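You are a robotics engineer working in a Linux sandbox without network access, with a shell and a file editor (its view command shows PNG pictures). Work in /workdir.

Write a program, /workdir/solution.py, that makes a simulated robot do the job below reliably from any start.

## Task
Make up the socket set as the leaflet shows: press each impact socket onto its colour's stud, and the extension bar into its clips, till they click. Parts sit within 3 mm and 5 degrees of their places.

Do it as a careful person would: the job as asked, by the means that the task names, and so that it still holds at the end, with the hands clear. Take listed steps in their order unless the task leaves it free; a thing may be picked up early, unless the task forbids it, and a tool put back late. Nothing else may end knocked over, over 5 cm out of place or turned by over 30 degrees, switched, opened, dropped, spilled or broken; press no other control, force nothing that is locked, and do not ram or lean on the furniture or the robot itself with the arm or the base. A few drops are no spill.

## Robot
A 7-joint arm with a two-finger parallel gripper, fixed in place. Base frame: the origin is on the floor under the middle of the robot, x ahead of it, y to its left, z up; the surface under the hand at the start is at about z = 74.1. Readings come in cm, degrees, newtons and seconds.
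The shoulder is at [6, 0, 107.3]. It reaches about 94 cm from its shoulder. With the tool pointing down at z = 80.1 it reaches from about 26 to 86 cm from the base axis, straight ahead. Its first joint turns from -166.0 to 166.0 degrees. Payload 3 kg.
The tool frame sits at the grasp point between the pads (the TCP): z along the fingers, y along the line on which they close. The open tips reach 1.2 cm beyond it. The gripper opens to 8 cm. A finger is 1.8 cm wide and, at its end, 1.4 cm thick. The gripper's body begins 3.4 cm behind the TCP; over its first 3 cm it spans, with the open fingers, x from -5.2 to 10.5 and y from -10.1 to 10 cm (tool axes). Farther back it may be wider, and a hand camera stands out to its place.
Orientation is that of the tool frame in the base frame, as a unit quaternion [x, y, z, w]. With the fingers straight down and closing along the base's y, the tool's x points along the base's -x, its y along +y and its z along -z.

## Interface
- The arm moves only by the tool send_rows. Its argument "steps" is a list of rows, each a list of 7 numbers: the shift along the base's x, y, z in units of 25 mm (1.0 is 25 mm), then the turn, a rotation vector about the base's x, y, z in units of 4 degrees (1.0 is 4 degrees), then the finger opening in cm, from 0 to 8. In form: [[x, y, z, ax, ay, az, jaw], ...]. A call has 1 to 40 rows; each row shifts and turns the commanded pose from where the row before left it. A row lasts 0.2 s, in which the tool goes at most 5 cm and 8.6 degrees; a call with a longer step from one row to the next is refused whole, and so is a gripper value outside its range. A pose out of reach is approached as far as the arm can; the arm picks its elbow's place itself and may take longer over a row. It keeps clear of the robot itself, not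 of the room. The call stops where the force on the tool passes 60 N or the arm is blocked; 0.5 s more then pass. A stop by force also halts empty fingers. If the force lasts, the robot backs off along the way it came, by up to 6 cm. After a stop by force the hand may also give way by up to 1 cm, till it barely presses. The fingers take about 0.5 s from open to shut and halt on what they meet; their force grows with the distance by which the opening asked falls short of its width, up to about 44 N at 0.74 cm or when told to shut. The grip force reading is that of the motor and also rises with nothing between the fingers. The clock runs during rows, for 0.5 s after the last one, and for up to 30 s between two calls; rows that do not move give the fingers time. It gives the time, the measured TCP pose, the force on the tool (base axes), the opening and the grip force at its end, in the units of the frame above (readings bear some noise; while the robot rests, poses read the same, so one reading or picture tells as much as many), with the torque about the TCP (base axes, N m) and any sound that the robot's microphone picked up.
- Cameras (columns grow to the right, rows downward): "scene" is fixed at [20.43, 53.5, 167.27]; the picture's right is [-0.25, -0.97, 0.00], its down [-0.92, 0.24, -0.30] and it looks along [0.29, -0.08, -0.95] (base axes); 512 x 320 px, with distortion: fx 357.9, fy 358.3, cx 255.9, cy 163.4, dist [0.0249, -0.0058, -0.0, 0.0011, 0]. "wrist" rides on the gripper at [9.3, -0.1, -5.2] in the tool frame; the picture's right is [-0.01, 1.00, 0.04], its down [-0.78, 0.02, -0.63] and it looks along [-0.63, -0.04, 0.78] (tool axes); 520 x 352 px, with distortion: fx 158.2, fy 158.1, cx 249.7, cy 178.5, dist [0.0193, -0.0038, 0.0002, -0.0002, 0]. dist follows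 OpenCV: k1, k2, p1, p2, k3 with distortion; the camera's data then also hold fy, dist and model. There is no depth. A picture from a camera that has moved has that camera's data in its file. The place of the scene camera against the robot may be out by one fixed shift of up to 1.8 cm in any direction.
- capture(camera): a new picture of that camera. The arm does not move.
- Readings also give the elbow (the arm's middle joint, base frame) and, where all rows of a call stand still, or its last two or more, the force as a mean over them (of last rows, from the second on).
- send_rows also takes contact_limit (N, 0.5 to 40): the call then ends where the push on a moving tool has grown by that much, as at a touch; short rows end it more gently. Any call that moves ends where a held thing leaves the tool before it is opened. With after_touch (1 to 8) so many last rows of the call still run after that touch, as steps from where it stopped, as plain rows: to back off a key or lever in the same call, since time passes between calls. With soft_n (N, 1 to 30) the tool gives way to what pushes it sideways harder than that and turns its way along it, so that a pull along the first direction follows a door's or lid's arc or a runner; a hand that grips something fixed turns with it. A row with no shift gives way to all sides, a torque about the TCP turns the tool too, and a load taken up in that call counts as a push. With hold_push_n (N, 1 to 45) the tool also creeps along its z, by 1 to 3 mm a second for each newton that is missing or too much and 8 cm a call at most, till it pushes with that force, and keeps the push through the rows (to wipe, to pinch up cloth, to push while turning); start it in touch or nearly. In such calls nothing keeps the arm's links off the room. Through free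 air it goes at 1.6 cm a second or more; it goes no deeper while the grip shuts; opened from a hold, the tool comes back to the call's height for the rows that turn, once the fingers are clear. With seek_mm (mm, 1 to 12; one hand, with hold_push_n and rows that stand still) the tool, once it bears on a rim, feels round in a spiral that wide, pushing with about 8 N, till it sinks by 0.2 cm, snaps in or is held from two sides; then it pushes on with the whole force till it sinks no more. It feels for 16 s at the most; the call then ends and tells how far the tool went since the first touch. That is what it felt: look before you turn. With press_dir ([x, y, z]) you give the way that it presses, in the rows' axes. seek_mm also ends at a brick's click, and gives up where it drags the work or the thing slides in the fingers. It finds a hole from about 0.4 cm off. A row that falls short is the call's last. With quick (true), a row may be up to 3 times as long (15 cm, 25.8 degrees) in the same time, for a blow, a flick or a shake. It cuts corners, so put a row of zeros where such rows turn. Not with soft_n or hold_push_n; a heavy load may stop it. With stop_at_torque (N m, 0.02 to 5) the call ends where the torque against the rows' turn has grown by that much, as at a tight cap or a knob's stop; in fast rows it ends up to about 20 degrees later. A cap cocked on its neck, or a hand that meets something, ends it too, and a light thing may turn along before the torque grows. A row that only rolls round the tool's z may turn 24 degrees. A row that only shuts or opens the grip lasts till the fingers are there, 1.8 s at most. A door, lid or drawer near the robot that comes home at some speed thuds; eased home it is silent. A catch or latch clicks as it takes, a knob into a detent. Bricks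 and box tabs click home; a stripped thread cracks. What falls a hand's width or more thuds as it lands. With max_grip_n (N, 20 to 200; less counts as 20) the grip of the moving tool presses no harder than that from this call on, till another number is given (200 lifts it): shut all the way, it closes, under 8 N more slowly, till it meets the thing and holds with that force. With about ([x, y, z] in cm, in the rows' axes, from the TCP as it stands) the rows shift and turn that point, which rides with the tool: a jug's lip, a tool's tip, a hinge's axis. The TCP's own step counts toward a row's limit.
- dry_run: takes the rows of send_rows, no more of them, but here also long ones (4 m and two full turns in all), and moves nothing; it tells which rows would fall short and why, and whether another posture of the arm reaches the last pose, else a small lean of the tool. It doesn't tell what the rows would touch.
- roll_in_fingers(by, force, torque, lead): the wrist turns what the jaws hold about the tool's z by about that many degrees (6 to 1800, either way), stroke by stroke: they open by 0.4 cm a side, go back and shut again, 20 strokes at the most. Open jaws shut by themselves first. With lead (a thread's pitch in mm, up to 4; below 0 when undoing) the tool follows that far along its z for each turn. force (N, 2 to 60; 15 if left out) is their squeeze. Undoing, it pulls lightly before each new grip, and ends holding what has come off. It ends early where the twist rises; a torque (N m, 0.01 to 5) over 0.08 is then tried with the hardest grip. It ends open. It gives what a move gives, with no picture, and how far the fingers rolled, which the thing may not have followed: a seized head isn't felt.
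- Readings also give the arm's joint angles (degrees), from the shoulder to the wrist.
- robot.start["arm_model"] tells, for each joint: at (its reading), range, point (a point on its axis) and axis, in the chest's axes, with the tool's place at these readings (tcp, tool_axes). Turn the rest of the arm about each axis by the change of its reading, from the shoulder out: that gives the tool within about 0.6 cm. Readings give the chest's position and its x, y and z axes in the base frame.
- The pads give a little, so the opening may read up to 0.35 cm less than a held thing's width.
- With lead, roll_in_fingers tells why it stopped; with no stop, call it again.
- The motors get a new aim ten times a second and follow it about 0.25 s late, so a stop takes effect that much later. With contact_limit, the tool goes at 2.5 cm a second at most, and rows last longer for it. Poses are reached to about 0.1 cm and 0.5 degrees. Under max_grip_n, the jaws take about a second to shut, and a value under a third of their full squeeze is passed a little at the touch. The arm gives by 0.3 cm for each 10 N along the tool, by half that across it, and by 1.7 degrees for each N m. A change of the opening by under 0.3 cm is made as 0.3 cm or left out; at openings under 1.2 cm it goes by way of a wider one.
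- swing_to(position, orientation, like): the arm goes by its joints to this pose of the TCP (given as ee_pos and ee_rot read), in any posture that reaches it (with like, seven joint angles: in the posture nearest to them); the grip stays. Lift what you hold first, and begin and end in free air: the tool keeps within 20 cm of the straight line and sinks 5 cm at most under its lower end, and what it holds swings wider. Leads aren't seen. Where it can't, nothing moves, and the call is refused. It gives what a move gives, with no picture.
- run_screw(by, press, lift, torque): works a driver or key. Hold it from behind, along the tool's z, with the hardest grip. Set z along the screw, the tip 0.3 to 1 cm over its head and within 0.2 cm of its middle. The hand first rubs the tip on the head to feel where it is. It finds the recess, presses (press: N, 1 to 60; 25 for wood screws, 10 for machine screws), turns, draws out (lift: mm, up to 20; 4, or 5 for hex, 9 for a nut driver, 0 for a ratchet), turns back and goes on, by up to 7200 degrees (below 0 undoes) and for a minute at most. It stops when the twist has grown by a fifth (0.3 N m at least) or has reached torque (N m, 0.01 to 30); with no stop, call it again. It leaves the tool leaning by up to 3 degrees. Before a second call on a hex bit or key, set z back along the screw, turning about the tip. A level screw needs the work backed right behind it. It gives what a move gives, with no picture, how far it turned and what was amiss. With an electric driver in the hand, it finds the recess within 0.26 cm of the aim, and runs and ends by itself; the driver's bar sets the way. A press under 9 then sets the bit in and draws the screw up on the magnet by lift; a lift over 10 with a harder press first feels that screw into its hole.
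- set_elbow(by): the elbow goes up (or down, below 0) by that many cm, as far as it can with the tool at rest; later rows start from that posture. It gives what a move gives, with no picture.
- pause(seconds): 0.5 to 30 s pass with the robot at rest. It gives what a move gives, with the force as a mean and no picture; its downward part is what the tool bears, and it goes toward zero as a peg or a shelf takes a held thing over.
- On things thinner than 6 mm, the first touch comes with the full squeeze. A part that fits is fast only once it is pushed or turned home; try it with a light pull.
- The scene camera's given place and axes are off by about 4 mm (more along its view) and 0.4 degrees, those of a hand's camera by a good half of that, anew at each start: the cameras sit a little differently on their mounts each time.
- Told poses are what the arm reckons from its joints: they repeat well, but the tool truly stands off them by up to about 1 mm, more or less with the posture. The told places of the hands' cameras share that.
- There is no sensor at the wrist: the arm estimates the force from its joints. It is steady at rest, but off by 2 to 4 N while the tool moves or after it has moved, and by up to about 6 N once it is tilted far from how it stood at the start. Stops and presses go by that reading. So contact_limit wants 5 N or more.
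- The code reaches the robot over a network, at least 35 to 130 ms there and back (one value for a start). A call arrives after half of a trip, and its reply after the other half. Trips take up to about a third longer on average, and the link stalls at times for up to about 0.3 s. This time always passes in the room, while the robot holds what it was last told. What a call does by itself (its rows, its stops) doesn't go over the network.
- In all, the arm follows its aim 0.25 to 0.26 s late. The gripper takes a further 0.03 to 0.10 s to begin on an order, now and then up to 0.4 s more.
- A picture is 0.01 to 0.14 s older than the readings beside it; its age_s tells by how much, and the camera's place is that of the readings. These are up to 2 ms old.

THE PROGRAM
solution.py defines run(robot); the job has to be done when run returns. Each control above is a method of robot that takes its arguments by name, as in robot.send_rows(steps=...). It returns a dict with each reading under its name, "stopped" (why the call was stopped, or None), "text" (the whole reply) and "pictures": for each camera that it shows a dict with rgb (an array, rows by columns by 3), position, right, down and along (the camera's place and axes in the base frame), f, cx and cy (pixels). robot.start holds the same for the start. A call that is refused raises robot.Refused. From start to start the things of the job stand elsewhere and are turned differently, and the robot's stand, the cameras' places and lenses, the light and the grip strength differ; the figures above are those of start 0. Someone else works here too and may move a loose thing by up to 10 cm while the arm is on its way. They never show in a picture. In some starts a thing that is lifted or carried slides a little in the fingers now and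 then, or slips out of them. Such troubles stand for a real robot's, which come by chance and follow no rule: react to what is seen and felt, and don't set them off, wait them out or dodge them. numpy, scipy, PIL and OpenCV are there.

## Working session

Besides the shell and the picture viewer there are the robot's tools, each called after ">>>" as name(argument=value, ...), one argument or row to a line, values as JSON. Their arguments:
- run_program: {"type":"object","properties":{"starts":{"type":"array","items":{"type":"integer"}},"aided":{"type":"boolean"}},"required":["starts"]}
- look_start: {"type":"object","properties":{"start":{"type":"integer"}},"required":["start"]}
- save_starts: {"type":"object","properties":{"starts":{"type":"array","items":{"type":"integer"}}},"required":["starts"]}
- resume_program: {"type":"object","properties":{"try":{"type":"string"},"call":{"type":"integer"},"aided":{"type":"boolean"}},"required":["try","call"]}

Start 0 reads:
time_s: 0.0
ee_pos: [39.6, 28.03, 105.81]
ee_rot: [0.001, 1.0, 0.0, 0.0]
ft_force: [0.0, 0.0, 0.0]
torque: [0.0, 0.0, 0.0]
finger_gap: 8.01
grasp_force: 0.1
joint angles: [37.9, -18.1, 1.9, 140.1, 0.7, 58.0, 39.3]
elbow: [4.3, -1.0, 139.91]
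chest position: [0.01, -0.0, 107.3]
chest axes: [[1.0, -0.0004, 0.0], [0.0004, 1.0, 0.0], [0.0, 0.0, 1.0]]
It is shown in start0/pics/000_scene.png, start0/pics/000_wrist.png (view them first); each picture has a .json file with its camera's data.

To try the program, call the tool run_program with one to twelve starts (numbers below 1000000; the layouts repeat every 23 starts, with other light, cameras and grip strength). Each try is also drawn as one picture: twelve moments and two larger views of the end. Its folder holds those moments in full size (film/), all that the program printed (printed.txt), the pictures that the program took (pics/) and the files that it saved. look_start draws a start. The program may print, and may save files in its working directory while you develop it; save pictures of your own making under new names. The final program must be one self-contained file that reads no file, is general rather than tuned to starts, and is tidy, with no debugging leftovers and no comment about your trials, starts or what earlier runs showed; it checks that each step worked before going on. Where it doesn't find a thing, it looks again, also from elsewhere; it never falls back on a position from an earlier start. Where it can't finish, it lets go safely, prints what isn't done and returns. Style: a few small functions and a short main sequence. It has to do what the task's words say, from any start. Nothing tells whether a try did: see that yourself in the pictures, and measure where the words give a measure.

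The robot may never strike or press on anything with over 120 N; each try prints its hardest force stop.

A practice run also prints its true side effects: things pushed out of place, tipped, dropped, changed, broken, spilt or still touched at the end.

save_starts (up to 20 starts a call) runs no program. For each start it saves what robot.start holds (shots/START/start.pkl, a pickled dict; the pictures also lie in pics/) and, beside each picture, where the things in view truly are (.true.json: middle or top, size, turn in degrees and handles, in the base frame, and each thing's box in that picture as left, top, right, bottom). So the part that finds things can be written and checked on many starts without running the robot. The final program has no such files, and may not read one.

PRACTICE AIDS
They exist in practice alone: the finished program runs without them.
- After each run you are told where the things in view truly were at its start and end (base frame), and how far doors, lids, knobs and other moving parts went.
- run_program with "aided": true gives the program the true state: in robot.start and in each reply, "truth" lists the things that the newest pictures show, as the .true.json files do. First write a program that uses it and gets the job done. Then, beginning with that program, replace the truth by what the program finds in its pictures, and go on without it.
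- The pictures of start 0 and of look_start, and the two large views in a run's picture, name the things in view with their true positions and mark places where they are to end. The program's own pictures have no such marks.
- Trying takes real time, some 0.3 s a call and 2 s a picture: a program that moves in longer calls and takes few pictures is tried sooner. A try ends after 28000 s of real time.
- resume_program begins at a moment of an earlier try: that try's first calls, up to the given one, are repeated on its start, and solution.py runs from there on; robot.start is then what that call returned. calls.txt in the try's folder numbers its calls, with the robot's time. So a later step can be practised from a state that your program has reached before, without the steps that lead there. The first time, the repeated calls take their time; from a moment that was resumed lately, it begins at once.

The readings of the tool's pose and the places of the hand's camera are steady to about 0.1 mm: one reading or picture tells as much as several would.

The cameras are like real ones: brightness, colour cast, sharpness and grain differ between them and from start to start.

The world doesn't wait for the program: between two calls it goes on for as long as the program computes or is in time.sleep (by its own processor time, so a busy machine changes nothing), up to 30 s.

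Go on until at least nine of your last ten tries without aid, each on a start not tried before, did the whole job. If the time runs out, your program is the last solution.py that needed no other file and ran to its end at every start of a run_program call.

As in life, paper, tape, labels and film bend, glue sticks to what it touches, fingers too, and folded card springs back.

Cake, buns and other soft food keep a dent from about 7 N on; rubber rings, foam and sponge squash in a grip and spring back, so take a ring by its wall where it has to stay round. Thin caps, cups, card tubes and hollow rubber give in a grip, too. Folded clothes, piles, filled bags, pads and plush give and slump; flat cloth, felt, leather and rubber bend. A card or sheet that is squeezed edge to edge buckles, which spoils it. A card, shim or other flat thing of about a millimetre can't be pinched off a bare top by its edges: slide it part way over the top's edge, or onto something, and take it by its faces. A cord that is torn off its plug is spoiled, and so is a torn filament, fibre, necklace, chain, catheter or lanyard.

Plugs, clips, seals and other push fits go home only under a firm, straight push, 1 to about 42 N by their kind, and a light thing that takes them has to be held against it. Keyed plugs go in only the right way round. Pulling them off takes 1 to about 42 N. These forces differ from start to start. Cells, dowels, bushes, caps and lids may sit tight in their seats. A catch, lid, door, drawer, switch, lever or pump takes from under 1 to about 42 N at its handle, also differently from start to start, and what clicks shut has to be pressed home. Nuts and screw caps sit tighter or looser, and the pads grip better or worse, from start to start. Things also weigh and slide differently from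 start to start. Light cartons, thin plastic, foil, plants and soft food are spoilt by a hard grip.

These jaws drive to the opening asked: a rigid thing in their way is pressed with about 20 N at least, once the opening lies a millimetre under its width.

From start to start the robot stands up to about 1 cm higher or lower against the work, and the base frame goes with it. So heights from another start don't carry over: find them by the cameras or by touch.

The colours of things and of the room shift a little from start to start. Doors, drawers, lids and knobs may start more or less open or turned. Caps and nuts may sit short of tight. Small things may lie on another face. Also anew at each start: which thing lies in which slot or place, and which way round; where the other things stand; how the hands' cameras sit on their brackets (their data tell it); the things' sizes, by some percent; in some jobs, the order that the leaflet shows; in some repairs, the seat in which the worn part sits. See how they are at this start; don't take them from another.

```bash
cd /workdir; ls -laR . | head -50; cat start0/pics/*.json; nproc; python3 -c "import cv2, scipy, numpy; print(cv2.__version__, scipy.__version__, numpy.__version__)"
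```

```text
.:
total 16
drwxr-xr-x  4 agent agent 4096 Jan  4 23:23 .
drwxr-xr-x 22 root  root  4096 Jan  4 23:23 ..
drwxr-xr-x  2 agent agent 4096 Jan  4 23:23 pics
drwxr-xr-x  3 agent agent 4096 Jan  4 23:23 start0

./pics:
total 8
drwxr-xr-x 2 agent agent 4096 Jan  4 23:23 .
drwxr-xr-x 4 agent agent 4096 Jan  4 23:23 ..

./start0:
total 12
drwxr-xr-x 3 agent agent 4096 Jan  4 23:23 .
drwxr-xr-x 4 agent agent 4096 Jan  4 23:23 ..
drwxr-xr-x 2 agent agent 4096 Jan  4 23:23 pics

./start0/pics:
total 588
drwxr-xr-x 2 agent agent   4096 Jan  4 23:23 .
drwxr-xr-x 3 agent agent   4096 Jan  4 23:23 ..
-rw-r--r-- 1 agent agent    272 Jan  1  1970 000_scene.json
-rw-r--r-- 1 agent agent 289816 Jan  1  1970 000_scene.png
-rw-r--r-- 1 agent agent    276 Jan  1  1970 000_wrist.json
-rw-r--r-- 1 agent agent 291701 Jan  1  1970 000_wrist.png
{"position": [20.43, 53.5, 167.27], "right": [-0.2529, -0.9675, 0.0], "down": [-0.9226, 0.2412, -0.3011], "along": [0.2913, -0.0761, -0.9536], "f": 357.9, "cx": 255.9, "cy": 163.4, "fy": 358.3, "dist": [0.0249, -0.0058, -0.0, 0.0011, 0], "model": "radial", "age_s": 0.048}{"position": [30.13, 27.93, 111.01], "right": [0.0131, 0.9991, -0.0419], "down": [0.7762, 0.0162, 0.6303], "along": [0.6304, -0.0408, -0.7752], "f": 158.2, "cx": 249.7, "cy": 178.5, "fy": 158.1, "dist": [0.0193, -0.0038, 0.0002, -0.0002, 0], "model": "radial", "age_s": 0.036}2
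4.12.0 1.16.1 2.3.5
```

View /workdir/start0/pics/000_scene.png

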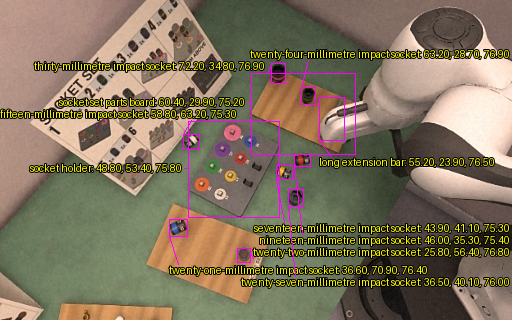

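View /workdir/start0/pics/000_wrist.png

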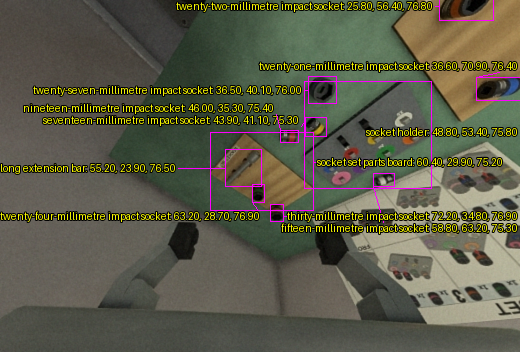

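>>> save_starts(
  starts=[0,1,2,3,4,5,6,7,8,9,10,11,12,13,14,15,16,17,18,19],
)

```text
shots/0: start.pkl, pics/000_scene.true.json, pics/000_wrist.true.json
shots/1: start.pkl, pics/000_scene.true.json, pics/000_wrist.true.json
shots/2: start.pkl, pics/000_scene.true.json, pics/000_wrist.true.json
shots/3: start.pkl, pics/000_scene.true.json, pics/000_wrist.true.json
shots/4: start.pkl, pics/000_scene.true.json, pics/000_wrist.true.json
shots/5: start.pkl, pics/000_scene.true.json, pics/000_wrist.true.json
shots/6: start.pkl, pics/000_scene.true.json, pics/000_wrist.true.json
shots/7: start.pkl, pics/000_scene.true.json, pics/000_wrist.true.json
shots/8: start.pkl, pics/000_scene.true.json, pics/000_wrist.true.json
shots/9: start.pkl, pics/000_scene.true.json, pics/000_wrist.true.json
shots/10: start.pkl, pics/000_scene.true.json, pics/000_wrist.true.json
shots/11: start.pkl, pics/000_scene.true.json, pics/000_wrist.true.json
shots/12: start.pkl, pics/000_scene.true.json, pics/000_wrist.true.json
shots/13: start.pkl, pics/000_scene.true.json, pics/000_wrist.true.json
shots/14: start.pkl, pics/000_scene.true.json, pics/000_wrist.true.json
shots/15: start.pkl, pics/000_scene.true.json, pics/000_wrist.true.json
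shots/16: start.pkl, pics/000_scene.true.json, pics/000_wrist.true.json
shots/17: start.pkl, pics/000_scene.true.json, pics/000_wrist.true.json
shots/18: start.pkl, pics/000_scene.true.json, pics/000_wrist.true.json
shots/19: start.pkl, pics/000_scene.true.json, pics/000_wrist.true.json
```

>>> look_start(
  start=1,
)

```text
time_s: 0.0
ee_pos: [47.84, -8.16, 99.91]
ee_rot: [0.0, 1.0, 0.0, 0.0]
ft_force: [0.0, 0.0, 0.0]
torque: [0.0, 0.0, 0.0]
finger_gap: 7.99
grasp_force: 0.0
joint angles: [0.0, -15.6, -11.1, 146.9, -4.0, 48.4, -8.1]
elbow: [5.32, -1.61, 139.9]
chest position: [-0.03, 0.0, 107.3]
chest axes: [[1.0, 0.0002, 0.0], [-0.0002, 1.0, 0.0], [0.0, 0.0, 1.0]]
pictures: runs/002_start1/pics/000_scene.png, runs/002_start1/pics/000_wrist.png
```

```bash
cd /workdir; ls -R shots/0; python3 -m json.tool shots/0/pics/000_scene.true.json | tr -d ' \n' | sed 's/},{/},\n{/g'; echo; python3 -c "
import pickle
s=pickle.load(open('shots/0/start.pkl','rb'))
for k,v in s.items():
    if k=='pictures':
        for c,p in v.items(): print(c,{a:(b if a!='rgb' else b.shape) for a,b in p.items()})
    else: print(k,v)
"
```

```text
shots/0:
pics
start.pkl

shots/0/pics:
000_scene.json
000_scene.png
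000_scene.true.json
000_wrist.json
000_wrist.png
000_wrist.true.json
{"time_s":0.0,"things":[{"name":"socketholder","centre":[48.8,53.4,75.8],"size":[22.5,16.0,3.4],"yaw":-42.0,"tilt":0,"foot_top_z":[74.1,77.5],"box":[188,121,279,217]},
{"name":"fifteen-millimetreimpactsocket","centre":[58.8,63.2,75.3],"size":[2.4,2.3,3.6],"yaw":29.0,"tilt":90,"foot_top_z":[74.1,76.5],"box":[183,134,199,149]},
{"name":"seventeen-millimetreimpactsocket","centre":[43.9,41.1,75.3],"size":[2.4,2.4,3.6],"yaw":141.0,"tilt":90,"foot_top_z":[74.1,76.5],"box":[276,165,292,179]},
{"name":"nineteen-millimetreimpactsocket","centre":[46.0,35.3,75.4],"size":[2.7,2.7,3.6],"yaw":178.0,"tilt":90,"foot_top_z":[74.1,76.8],"box":[294,154,310,166]},
{"name":"twenty-one-millimetreimpactsocket","centre":[36.6,70.9,76.4],"size":[3.0,2.9,3.6],"yaw":-170.0,"tilt":90,"foot_top_z":[75.0,77.9],"box":[169,219,187,236]},
{"name":"twenty-two-millimetreimpactsocket","centre":[25.8,56.4,76.8],"size":[3.1,3.0,3.6],"yaw":48.0,"tilt":0,"foot_top_z":[75.0,78.6],"box":[237,248,250,262]},
{"name":"twenty-four-millimetreimpactsocket","centre":[63.2,28.7,76.9],"size":[3.3,3.3,3.8],"yaw":54.0,"tilt":0,"foot_top_z":[75.0,78.8],"box":[301,87,315,104]},
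{"name":"twenty-seven-millimetreimpactsocket","centre":[36.5,40.1,76.0],"size":[3.7,3.7,3.8],"yaw":-20.0,"tilt":0,"foot_top_z":[74.1,77.9],"box":[288,189,303,206]},
{"name":"thirty-millimetreimpactsocket","centre":[72.2,34.8,76.9],"size":[4.1,4.1,3.8],"yaw":0.0,"tilt":0,"foot_top_z":[75.0,78.8],"box":[271,63,285,83]},
{"name":"longextensionbar","centre":[55.2,23.9,76.5],"size":[13.4,2.3,2.3],"yaw":-41.0,"tilt":10,"foot_top_z":[75.2,77.8],"box":[319,97,344,140]},
{"name":"socketsetpartsboard","centre":[60.4,29.9,75.2],"size":[16.2,26.7,2.2],"yaw":-41.0,"tilt":0,"foot_top_z":[74.1,76.3],"box":[251,73,355,154]}]}
stopped None
text time_s: 0.0
ee_pos: [39.6, 28.03, 105.81]
ee_rot: [0.001, 1.0, 0.0, 0.0]
ft_force: [0.0, 0.0, 0.0]
torque: [0.0, 0.0, 0.0]
finger_gap: 8.01
grasp_force: 0.1
joint angles: [37.9, -18.1, 1.9, 140.1, 0.7, 58.0, 39.3]
elbow: [4.3, -1.0, 139.91]
chest position: [0.01, -0.0, 107.3]
chest axes: [[1.0, -0.0004, 0.0], [0.0004, 1.0, 0.0], [0.0, 0.0, 1.0]]
time_s 0.0
ee_pos [39.6, 28.03, 105.81]
ee_rot [0.001, 1.0, 0.0, 0.0]
ft_force [0.0, 0.0, 0.0]
torque [0.0, 0.0, 0.0]
finger_gap 8.01
grasp_force 0.1
joint angles [37.9, -18.1, 1.9, 140.1, 0.7, 58.0, 39.3]
elbow [4.3, -1.0, 139.91]
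chest position [0.01, -0.0, 107.3]
chest axes [[1.0, -0.0004, 0.0], [0.0004, 1.0, 0.0], [0.0, 0.0, 1.0]]
scene {'position': array([ 20.43,  53.5 , 167.27]), 'right': array([-0.2529, -0.9675,  0.    ]), 'down': array([-0.9226,  0.2412, -0.3011]), 'along': array([ 0.2913, -0.0761, -0.9536]), 'f': 357.9, 'cx': 255.9, 'cy': 163.4, 'fy': 358.3, 'dist': array([ 0.0249, -0.0058, -0.    ,  0.0011,  0.    ]), 'model': 'radial', 'age_s': 0.048, 'rgb': (320, 512, 3)}
wrist {'position': array([ 30.13,  27.93, 111.01]), 'right': array([ 0.0131,  0.9991, -0.0419]), 'down': array([0.7762, 0.0162, 0.6303]), 'along': array([ 0.6304, -0.0408, -0.7752]), 'f': 158.2, 'cx': 249.7, 'cy': 178.5, 'fy': 158.1, 'dist': array([ 0.0193, -0.0038,  0.0002, -0.0002,  0.    ]), 'model': 'radial', 'age_s': 0.036, 'rgb': (352, 520, 3)}
arm_model {'at': [37.86, -18.09, 1.92, 140.12, 0.68, 57.97, 39.34], 'range': [[-164.0, 164.0], [-99.0, 99.0], [-164.0, 164.0], [6.0, 174.0], [-164.0, 164.0], [-33.0, 179.0], [-209.0, 119.0]], 'point': [[6.0, 0.0, 0.0], [6.0, 0.0, 0.0], [-1.75, -6.02, 30.04], [4.27, -0.99, 32.6], [32.78, 22.48, 19.22], [32.78, 22.48, 19.22], [39.59, 28.05, 8.51]], 'axis': [[0.0, 0.0, 1.0], [-0.6137, 0.7895, 0.0], [-0.2451, -0.1905, 0.9506], [-0.6384, 0.7696, -0.0104], [0.6559, 0.5369, -0.5306], [-0.6336, 0.7737, -0.0003], [0.0, -0.0004, -1.0]], 'slides': [False, False, False, False, False, False, False], 'tcp': [39.59, 28.04, -1.49], 'tool_axes': [[-1.0, 0.0005, 0.0], [0.0005, 1.0, -0.0004], [0.0, -0.0004, -1.0]]}
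```

>>> save_starts(
  starts=[20,21,22,23,24,25,26,27,28,29,30,31,32,33,34,35,36,37,38,39],
)

```text
shots/20: start.pkl, pics/000_scene.true.json, pics/000_wrist.true.json
shots/21: start.pkl, pics/000_scene.true.json, pics/000_wrist.true.json
shots/22: start.pkl, pics/000_scene.true.json, pics/000_wrist.true.json
shots/23: start.pkl, pics/000_scene.true.json, pics/000_wrist.true.json
shots/24: start.pkl, pics/000_scene.true.json, pics/000_wrist.true.json
shots/25: start.pkl, pics/000_scene.true.json, pics/000_wrist.true.json
shots/26: start.pkl, pics/000_scene.true.json, pics/000_wrist.true.json
shots/27: start.pkl, pics/000_scene.true.json, pics/000_wrist.true.json
shots/28: start.pkl, pics/000_scene.true.json, pics/000_wrist.true.json
shots/29: start.pkl, pics/000_scene.true.json, pics/000_wrist.true.json
shots/30: start.pkl, pics/000_scene.true.json, pics/000_wrist.true.json
shots/31: start.pkl, pics/000_scene.true.json, pics/000_wrist.true.json
shots/32: start.pkl, pics/000_scene.true.json, pics/000_wrist.true.json
shots/33: start.pkl, pics/000_scene.true.json, pics/000_wrist.true.json
shots/34: start.pkl, pics/000_scene.true.json, pics/000_wrist.true.json
shots/35: start.pkl, pics/000_scene.true.json, pics/000_wrist.true.json
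shots/36: start.pkl, pics/000_scene.true.json, pics/000_wrist.true.json
shots/37: start.pkl, pics/000_scene.true.json, pics/000_wrist.true.json
shots/38: start.pkl, pics/000_scene.true.json, pics/000_wrist.true.json
shots/39: start.pkl, pics/000_scene.true.json, pics/000_wrist.true.json
```

View /workdir/runs/002_start1/pics/000_scene.png

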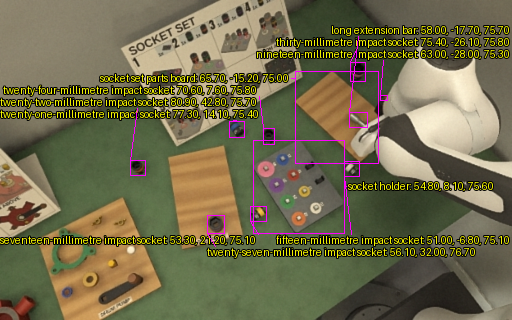

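```bash
cd /workdir; mkdir -p v; python3 -c "
import cv2, numpy as np, json
for g in range(4):
    ims=[cv2.resize(cv2.imread(f'shots/{s}/pics/000_scene.png'),None,fx=1.75,fy=1.75,interpolation=cv2.INTER_CUBIC) for s in range(g*6,g*6+6)]
    cv2.imwrite(f'v/sc{g}.png',np.vstack([np.hstack(ims[i:i+2]) for i in (0,2,4)]))
for s in range(26):
    t=json.load(open(f'shots/{s}/pics/000_scene.true.json'))['things']
    print(s,' | '.join(f\"{x['name'].replace('-millimetre impact socket','').replace('twenty-','2').replace('socket ','')[:7]} {x['centre'][0]:.0f},{x['centre'][1]:.0f} z{x['foot_top_z'][0]} y{x['yaw']:.0f} t{x['tilt']}\" for x in t))
"
```

```text
0 holder 49,53 z74.1 y-42 t0 | fifteen 59,63 z74.1 y29 t90 | sevente 44,41 z74.1 y141 t90 | ninetee 46,35 z74.1 y178 t90 | 2one 37,71 z75.0 y-170 t90 | 2two 26,56 z75.0 y48 t0 | 2four 63,29 z75.0 y54 t0 | 2seven 36,40 z74.1 y-20 t0 | thirty 72,35 z75.0 y0 t0 | long ex 55,24 z75.2 y-41 t10 | set par 60,30 z74.1 y-41 t0
1 holder 55,8 z74.0 y1 t0 | fifteen 51,-7 z74.0 y103 t90 | sevente 53,21 z74.0 y5 t90 | ninetee 63,-28 z74.0 y136 t90 | 2one 77,14 z74.0 y95 t90 | 2two 81,43 z74.0 y175 t0 | 2four 71,8 z74.0 y-85 t0 | 2seven 56,32 z74.8 y-1 t0 | thirty 75,-26 z74.0 y160 t0 | long ex 58,-18 z74.2 y-163 t12 | set par 66,-15 z74.0 y-79 t0
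2 holder 65,0 z74.7 y-107 t0 | fifteen 78,-11 z74.7 y111 t90 | sevente 82,26 z74.3 y-34 t90 | ninetee 54,25 z75.6 y0 t90 | 2one 61,34 z75.6 y165 t90 | 2two 74,-26 z75.6 y138 t0 | 2four 47,-4 z74.7 y-72 t0 | 2seven 58,-21 z75.6 y116 t0 | thirty 48,-18 z74.7 y88 t0 | long ex 67,30 z75.8 y111 t10 | set par 59,27 z74.7 y111 t0
3 holder 65,-3 z75.0 y-102 t0 | fifteen 79,-8 z75.0 y-80 t90 | sevente 57,16 z75.8 y42 t90 | ninetee 70,-29 z75.8 y113 t90 | 2one 73,21 z75.8 y-150 t90 | 2two 52,8 z75.0 y-85 t0 | 2four 48,0 z75.0 y-40 t0 | 2seven 79,30 z75.0 y-57 t0 | thirty 78,-34 z75.0 y-87 t0 | long ex 50,-28 z76.0 y-91 t10 | set par 58,-28 z75.0 y-91 t0
4 holder 61,30 z73.2 y-152 t0 | fifteen 52,15 z73.2 y-164 t90 | sevente 78,24 z73.2 y15 t90 | ninetee 73,-6 z73.2 y-174 t90 | 2one 47,42 z73.2 y49 t90 | 2two 50,51 z74.0 y-96 t0 | 2four 91,1 z73.2 y106 t0 | 2seven 64,47 z74.0 y-28 t0 | thirty 54,5 z73.0 y-48 t14 | long ex 62,6 z73.4 y152 t11 | set par 70,6 z73.2 y-86 t0
5 holder 54,16 z73.6 y-4 t0 | fifteen 47,-3 z73.6 y20 t90 | sevente 81,26 z73.6 y7 t90 | ninetee 77,0 z74.6 y-175 t90 | 2one 66,45 z74.6 y-66 t90 | 2two 67,52 z73.6 y-93 t0 | 2four 94,-11 z73.6 y-1 t0 | 2seven 80,50 z73.5 y-67 t16 | thirty 62,-25 z73.6 y-132 t0 | long ex 60,-4 z74.8 y-100 t10
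6 holder 64,10 z74.5 y-87 t0 | fifteen 38,0 z74.5 y155 t90 | sevente 64,36 z75.3 y-134 t90 | ninetee 80,-15 z74.5 y-99 t90 | 2one 68,45 z75.3 y99 t90 | 2two 73,42 z75.3 y-81 t0 | 2four 45,6 z74.5 y-135 t0 | 2seven 50,21 z74.5 y139 t0 | thirty 36,-10 z74.5 y9 t0 | long ex 54,-12 z74.7 y-25 t11 | set par 62,-13 z74.5 y-95 t0
7 holder 61,10 z73.4 y-73 t0 | fifteen 65,-18 z74.2 y169 t90 | sevente 71,28 z74.2 y-131 t90 | ninetee 65,-26 z73.4 y177 t90 | 2one 60,37 z74.2 y-39 t90 | 2two 78,-1 z73.4 y111 t0 | 2four 89,-17 z73.4 y108 t0 | 2seven 45,34 z74.2 y-145 t0 | thirty 76,-18 z74.2 y-128 t0 | long ex 56,-15 z73.6 y-28 t11 | set par 64,-14 z73.4 y-85 t0
8 holder 63,-1 z73.2 y-178 t0 | fifteen 58,13 z74.1 y-23 t90 | sevente 82,14 z72.7 y-4 t90 | ninetee 70,-14 z73.2 y-61 t90 | 2one 78,28 z73.2 y-160 t90 | 2two 70,-22 z74.1 y123 t0 | 2four 58,-14 z73.2 y145 t0 | 2seven 79,-3 z73.2 y-122 t0 | thirty 47,20 z74.1 y4 t0 | long ex 67,19 z74.3 y95 t10 | set par 59,18 z73.2 y95 t0 | pump cr 50,47 z74.1 y-84 t0 | shaft c 59,42 z74.1 y-84 t0 | priming 57,48 z74.4 y-84 t0 | wing nu 67,43 z74.1 y-89 t0 | wing nu 64,47 z74.1 y-114 t0
9 holder 68,-10 z74.2 y-94 t0 | fifteen 76,-29 z75.1 y-160 t90 | sevente 55,8 z75.1 y24 t90 | ninetee 60,-40 z75.1 y-74 t90 | 2one 60,15 z75.1 y-179 t90 | 2two 71,27 z74.2 y-146 t0 | 2four 83,-36 z74.2 y-155 t0 | 2seven 65,16 z75.1 y-67 t0 | thirty 61,-48 z74.2 y1 t0 | long ex 55,-32 z75.3 y-96 t10 | pump cr 58,38 z75.1 y-68 t0 | priming 64,40 z75.4 y-68 t0
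10 holder 68,11 z74.0 y-93 t0 | fifteen 78,-16 z75.0 y99 t90 | sevente 52,11 z74.0 y14 t90 | ninetee 51,2 z74.0 y-15 t90 | 2one 78,34 z75.0 y179 t90 | 2two 44,12 z74.0 y30 t0 | 2four 92,-15 z74.0 y12 t0 | 2seven 60,47 z74.0 y120 t0 | thirty 41,-7 z74.0 y-17 t0 | long ex 60,-14 z75.2 y-87 t10 | set par 68,-13 z74.0 y-87 t0
11 holder 67,-10 z73.1 y-99 t0 | fifteen 55,-25 z74.0 y-179 t90 | sevente 58,13 z74.0 y-31 t90 | ninetee 52,-18 z73.1 y-95 t90 | 2one 55,8 z74.0 y-40 t90 | 2two 71,16 z74.0 y-26 t0 | 2four 48,-8 z73.1 y-106 t0 | 2seven 68,20 z74.0 y149 t0 | thirty 60,-44 z73.1 y30 t0 | long ex 48,-31 z74.2 y-95 t10 | set par 66,13 z73.1 y-106 t0
12 holder 36,52 z74.6 y61 t0 | fifteen 26,79 z75.5 y44 t90 | sevente 45,70 z74.6 y1 t90 | ninetee 78,49 z74.6 y-114 t90 | 2one 17,75 z75.5 y-32 t90 | 2two 51,37 z75.5 y60 t0 | 2four 77,36 z74.6 y29 t0 | 2seven 57,47 z75.5 y-52 t0 | thirty 28,71 z75.5 y-75 t0 | long ex 33,81 z75.7 y128 t10
13 holder 38,-28 z73.7 y-53 t0 | fifteen 56,-50 z73.7 y43 t90 | sevente 67,-19 z74.6 y149 t90 | ninetee 29,-81 z73.7 y25 t90 | 2one 51,-53 z73.7 y46 t90 | 2two 76,-37 z73.7 y133 t0 | 2four 23,-33 z73.7 y180 t0 | 2seven 77,-20 z73.7 y-106 t0 | thirty 24,-62 z73.5 y-168 t18 | long ex 27,-51 z73.9 y-73 t11 | set par 33,-58 z73.7 y-135 t0
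14 holder 56,46 z73.9 y-42 t0 | fifteen 56,64 z73.9 y5 t90 | sevente 45,39 z73.9 y-153 t90 | ninetee 64,14 z74.8 y140 t90 | 2one 28,56 z74.8 y73 t90 | 2two 68,15 z74.8 y22 t0 | 2four 64,56 z73.9 y-134 t0 | 2seven 60,23 z74.8 y-97 t0 | thirty 32,68 z74.8 y85 t0 | long ex 40,65 z74.1 y51 t11 | set par 67,24 z73.9 y138 t0
15 holder 66,9 z74.0 y-90 t0 | fifteen 75,-28 z74.0 y-85 t90 | sevente 80,2 z74.0 y-38 t90 | ninetee 54,-3 z74.0 y50 t90 | 2one 75,29 z74.0 y-99 t90 | 2two 62,-13 z74.9 y7 t0 | 2four 50,9 z74.0 y-49 t0 | 2seven 76,-13 z74.9 y134 t0 | thirty 54,38 z74.9 y60 t0 | long ex 63,34 z74.2 y-28 t11 | set par 56,34 z74.0 y89 t0 | pump cr 56,55 z74.9 y-84 t0 | shaft c 64,50 z74.9 y-84 t0 | priming 62,55 z75.2 y-84 t0 | wing nu 72,51 z74.9 y-89 t0 | wing nu 69,55 z74.9 y-114 t0
16 holder 57,53 z74.7 y-43 t0 | fifteen 41,47 z74.7 y-15 t90 | sevente 34,62 z75.6 y-56 t90 | ninetee 53,33 z74.7 y-2 t90 | 2one 38,66 z75.6 y117 t90 | 2two 35,81 z74.7 y33 t0 | 2four 39,62 z75.6 y150 t0 | 2seven 61,31 z75.6 y101 t0 | thirty 84,19 z74.7 y-33 t0 | long ex 32,60 z75.8 y-43 t10 | set par 38,66 z74.7 y-43 t0 | pump cr 14,73 z75.6 y-21 t0
17 holder 45,53 z73.9 y-42 t0 | fifteen 72,31 z74.8 y5 t90 | sevente 28,66 z74.8 y115 t90 | ninetee 64,39 z74.8 y92 t90 | 2one 35,70 z74.8 y-128 t90 | 2two 17,57 z74.8 y14 t0 | 2four 71,27 z74.8 y-125 t0 | 2seven 17,73 z74.8 y135 t0 | thirty 51,24 z74.8 y-179 t0 | long ex 57,25 z75.0 y-50 t10 | set par 64,30 z73.9 y-50 t0 | set par 21,67 z73.9 y-43 t0 | leaflet 63,69 z73.9 y-49 t0
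18 holder 53,-1 z74.5 y-141 t0 | fifteen 43,22 z75.4 y163 t90 | sevente 41,30 z75.4 y-165 t90 | ninetee 41,-27 z74.5 y-153 t90 | 2one 42,18 z75.4 y78 t90 | 2two 53,29 z75.4 y-76 t0 | 2four 72,-22 z75.4 y7 t0 | 2seven 51,-20 z75.4 y32 t0 | thirty 72,-2 z74.5 y-134 t0 | long ex 57,22 z75.5 y84 t10 | set par 50,23 z74.5 y84 t0
19 holder 58,41 z73.1 y-51 t0 | fifteen 78,15 z74.0 y-27 t90 | sevente 49,60 z74.0 y45 t90 | ninetee 82,19 z74.0 y-108 t90 | 2one 29,56 z74.0 y107 t90 | 2two 39,41 z73.1 y-26 t0 | 2four 64,14 z74.0 y-152 t0 | 2seven 40,30 z73.1 y-23 t0 | thirty 88,14 z73.1 y-102 t0 | long ex 68,16 z74.2 y-49 t10
20 holder 71,13 z74.0 y-5 t0 | fifteen 77,-21 z74.0 y-152 t90 | sevente 80,27 z74.0 y-23 t90 | ninetee 77,-12 z74.9 y-138 t90 | 2one 58,46 z74.9 y129 t90 | 2two 73,29 z74.0 y-129 t0 | 2four 66,44 z74.9 y-127 t0 | 2seven 81,-0 z74.9 y170 t0 | thirty 94,-9 z74.0 y32 t0 | long ex 63,-9 z75.2 y-80 t10 | set par 71,-8 z74.0 y-80 t0
21 holder 66,-13 z73.8 y-107 t0 | fifteen 72,-29 z74.7 y82 t90 | sevente 49,-4 z73.8 y-127 t90 | ninetee 47,-32 z73.8 y131 t90 | 2one 72,12 z74.7 y101 t90 | 2two 74,24 z73.8 y-109 t0 | 2four 52,-47 z73.8 y5 t0 | 2seven 69,19 z74.7 y134 t0 | thirty 70,-50 z73.8 y156 t0 | long ex 57,-35 z74.9 y-96 t10 | set par 70,12 z73.8 y-111 t0
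22 holder 45,52 z73.4 y-39 t0 | fifteen 34,44 z73.4 y-48 t90 | sevente 18,66 z74.3 y-34 t90 | ninetee 40,39 z73.4 y25 t90 | 2one 19,78 z73.4 y111 t90 | 2two 34,82 z73.4 y-44 t17 | 2four 75,29 z73.4 y-77 t0 | 2seven 30,62 z74.3 y27 t0 | thirty 83,45 z73.4 y163 t0 | long ex 59,31 z74.5 y-46 t10 | pump cr 2,74 z74.3 y-15 t0 | set par 28,67 z73.4 y-42 t0 | shaft c 10,80 z74.3 y-15 t0 | priming 4,81 z74.6 y-15 t0
23 holder 49,53 z74.1 y-42 t0 | fifteen 59,63 z74.1 y29 t90 | sevente 44,41 z74.1 y141 t90 | ninetee 46,35 z74.1 y178 t90 | 2one 37,71 z75.0 y-170 t90 | 2two 26,56 z75.0 y48 t0 | 2four 63,29 z75.0 y54 t0 | 2seven 36,40 z74.1 y-20 t0 | thirty 72,35 z75.0 y0 t0 | long ex 55,24 z75.2 y-41 t10 | set par 29,65 z74.1 y-35 t0
24 holder 55,8 z74.0 y1 t0 | fifteen 51,-7 z74.0 y103 t90 | sevente 53,21 z74.0 y5 t90 | ninetee 63,-28 z74.0 y136 t90 | 2one 77,14 z74.0 y95 t90 | 2two 81,43 z74.0 y175 t0 | 2four 71,8 z74.0 y-85 t0 | 2seven 56,32 z74.8 y-1 t0 | thirty 75,-26 z74.0 y160 t0 | long ex 58,-18 z74.2 y-163 t12 | set par 66,-15 z74.0 y-79 t0
25 holder 65,0 z74.7 y-107 t0 | fifteen 78,-11 z74.7 y111 t90 | sevente 78,29 z74.4 y151 t90 | ninetee 54,25 z75.6 y0 t90 | 2one 61,34 z75.6 y165 t90 | 2two 74,-26 z75.6 y137 t0 | 2four 47,-4 z74.7 y-72 t0 | 2seven 58,-21 z75.6 y116 t0 | thirty 48,-18 z74.7 y88 t0 | long ex 67,30 z75.8 y111 t10 | set par 59,27 z74.7 y111 t0
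```

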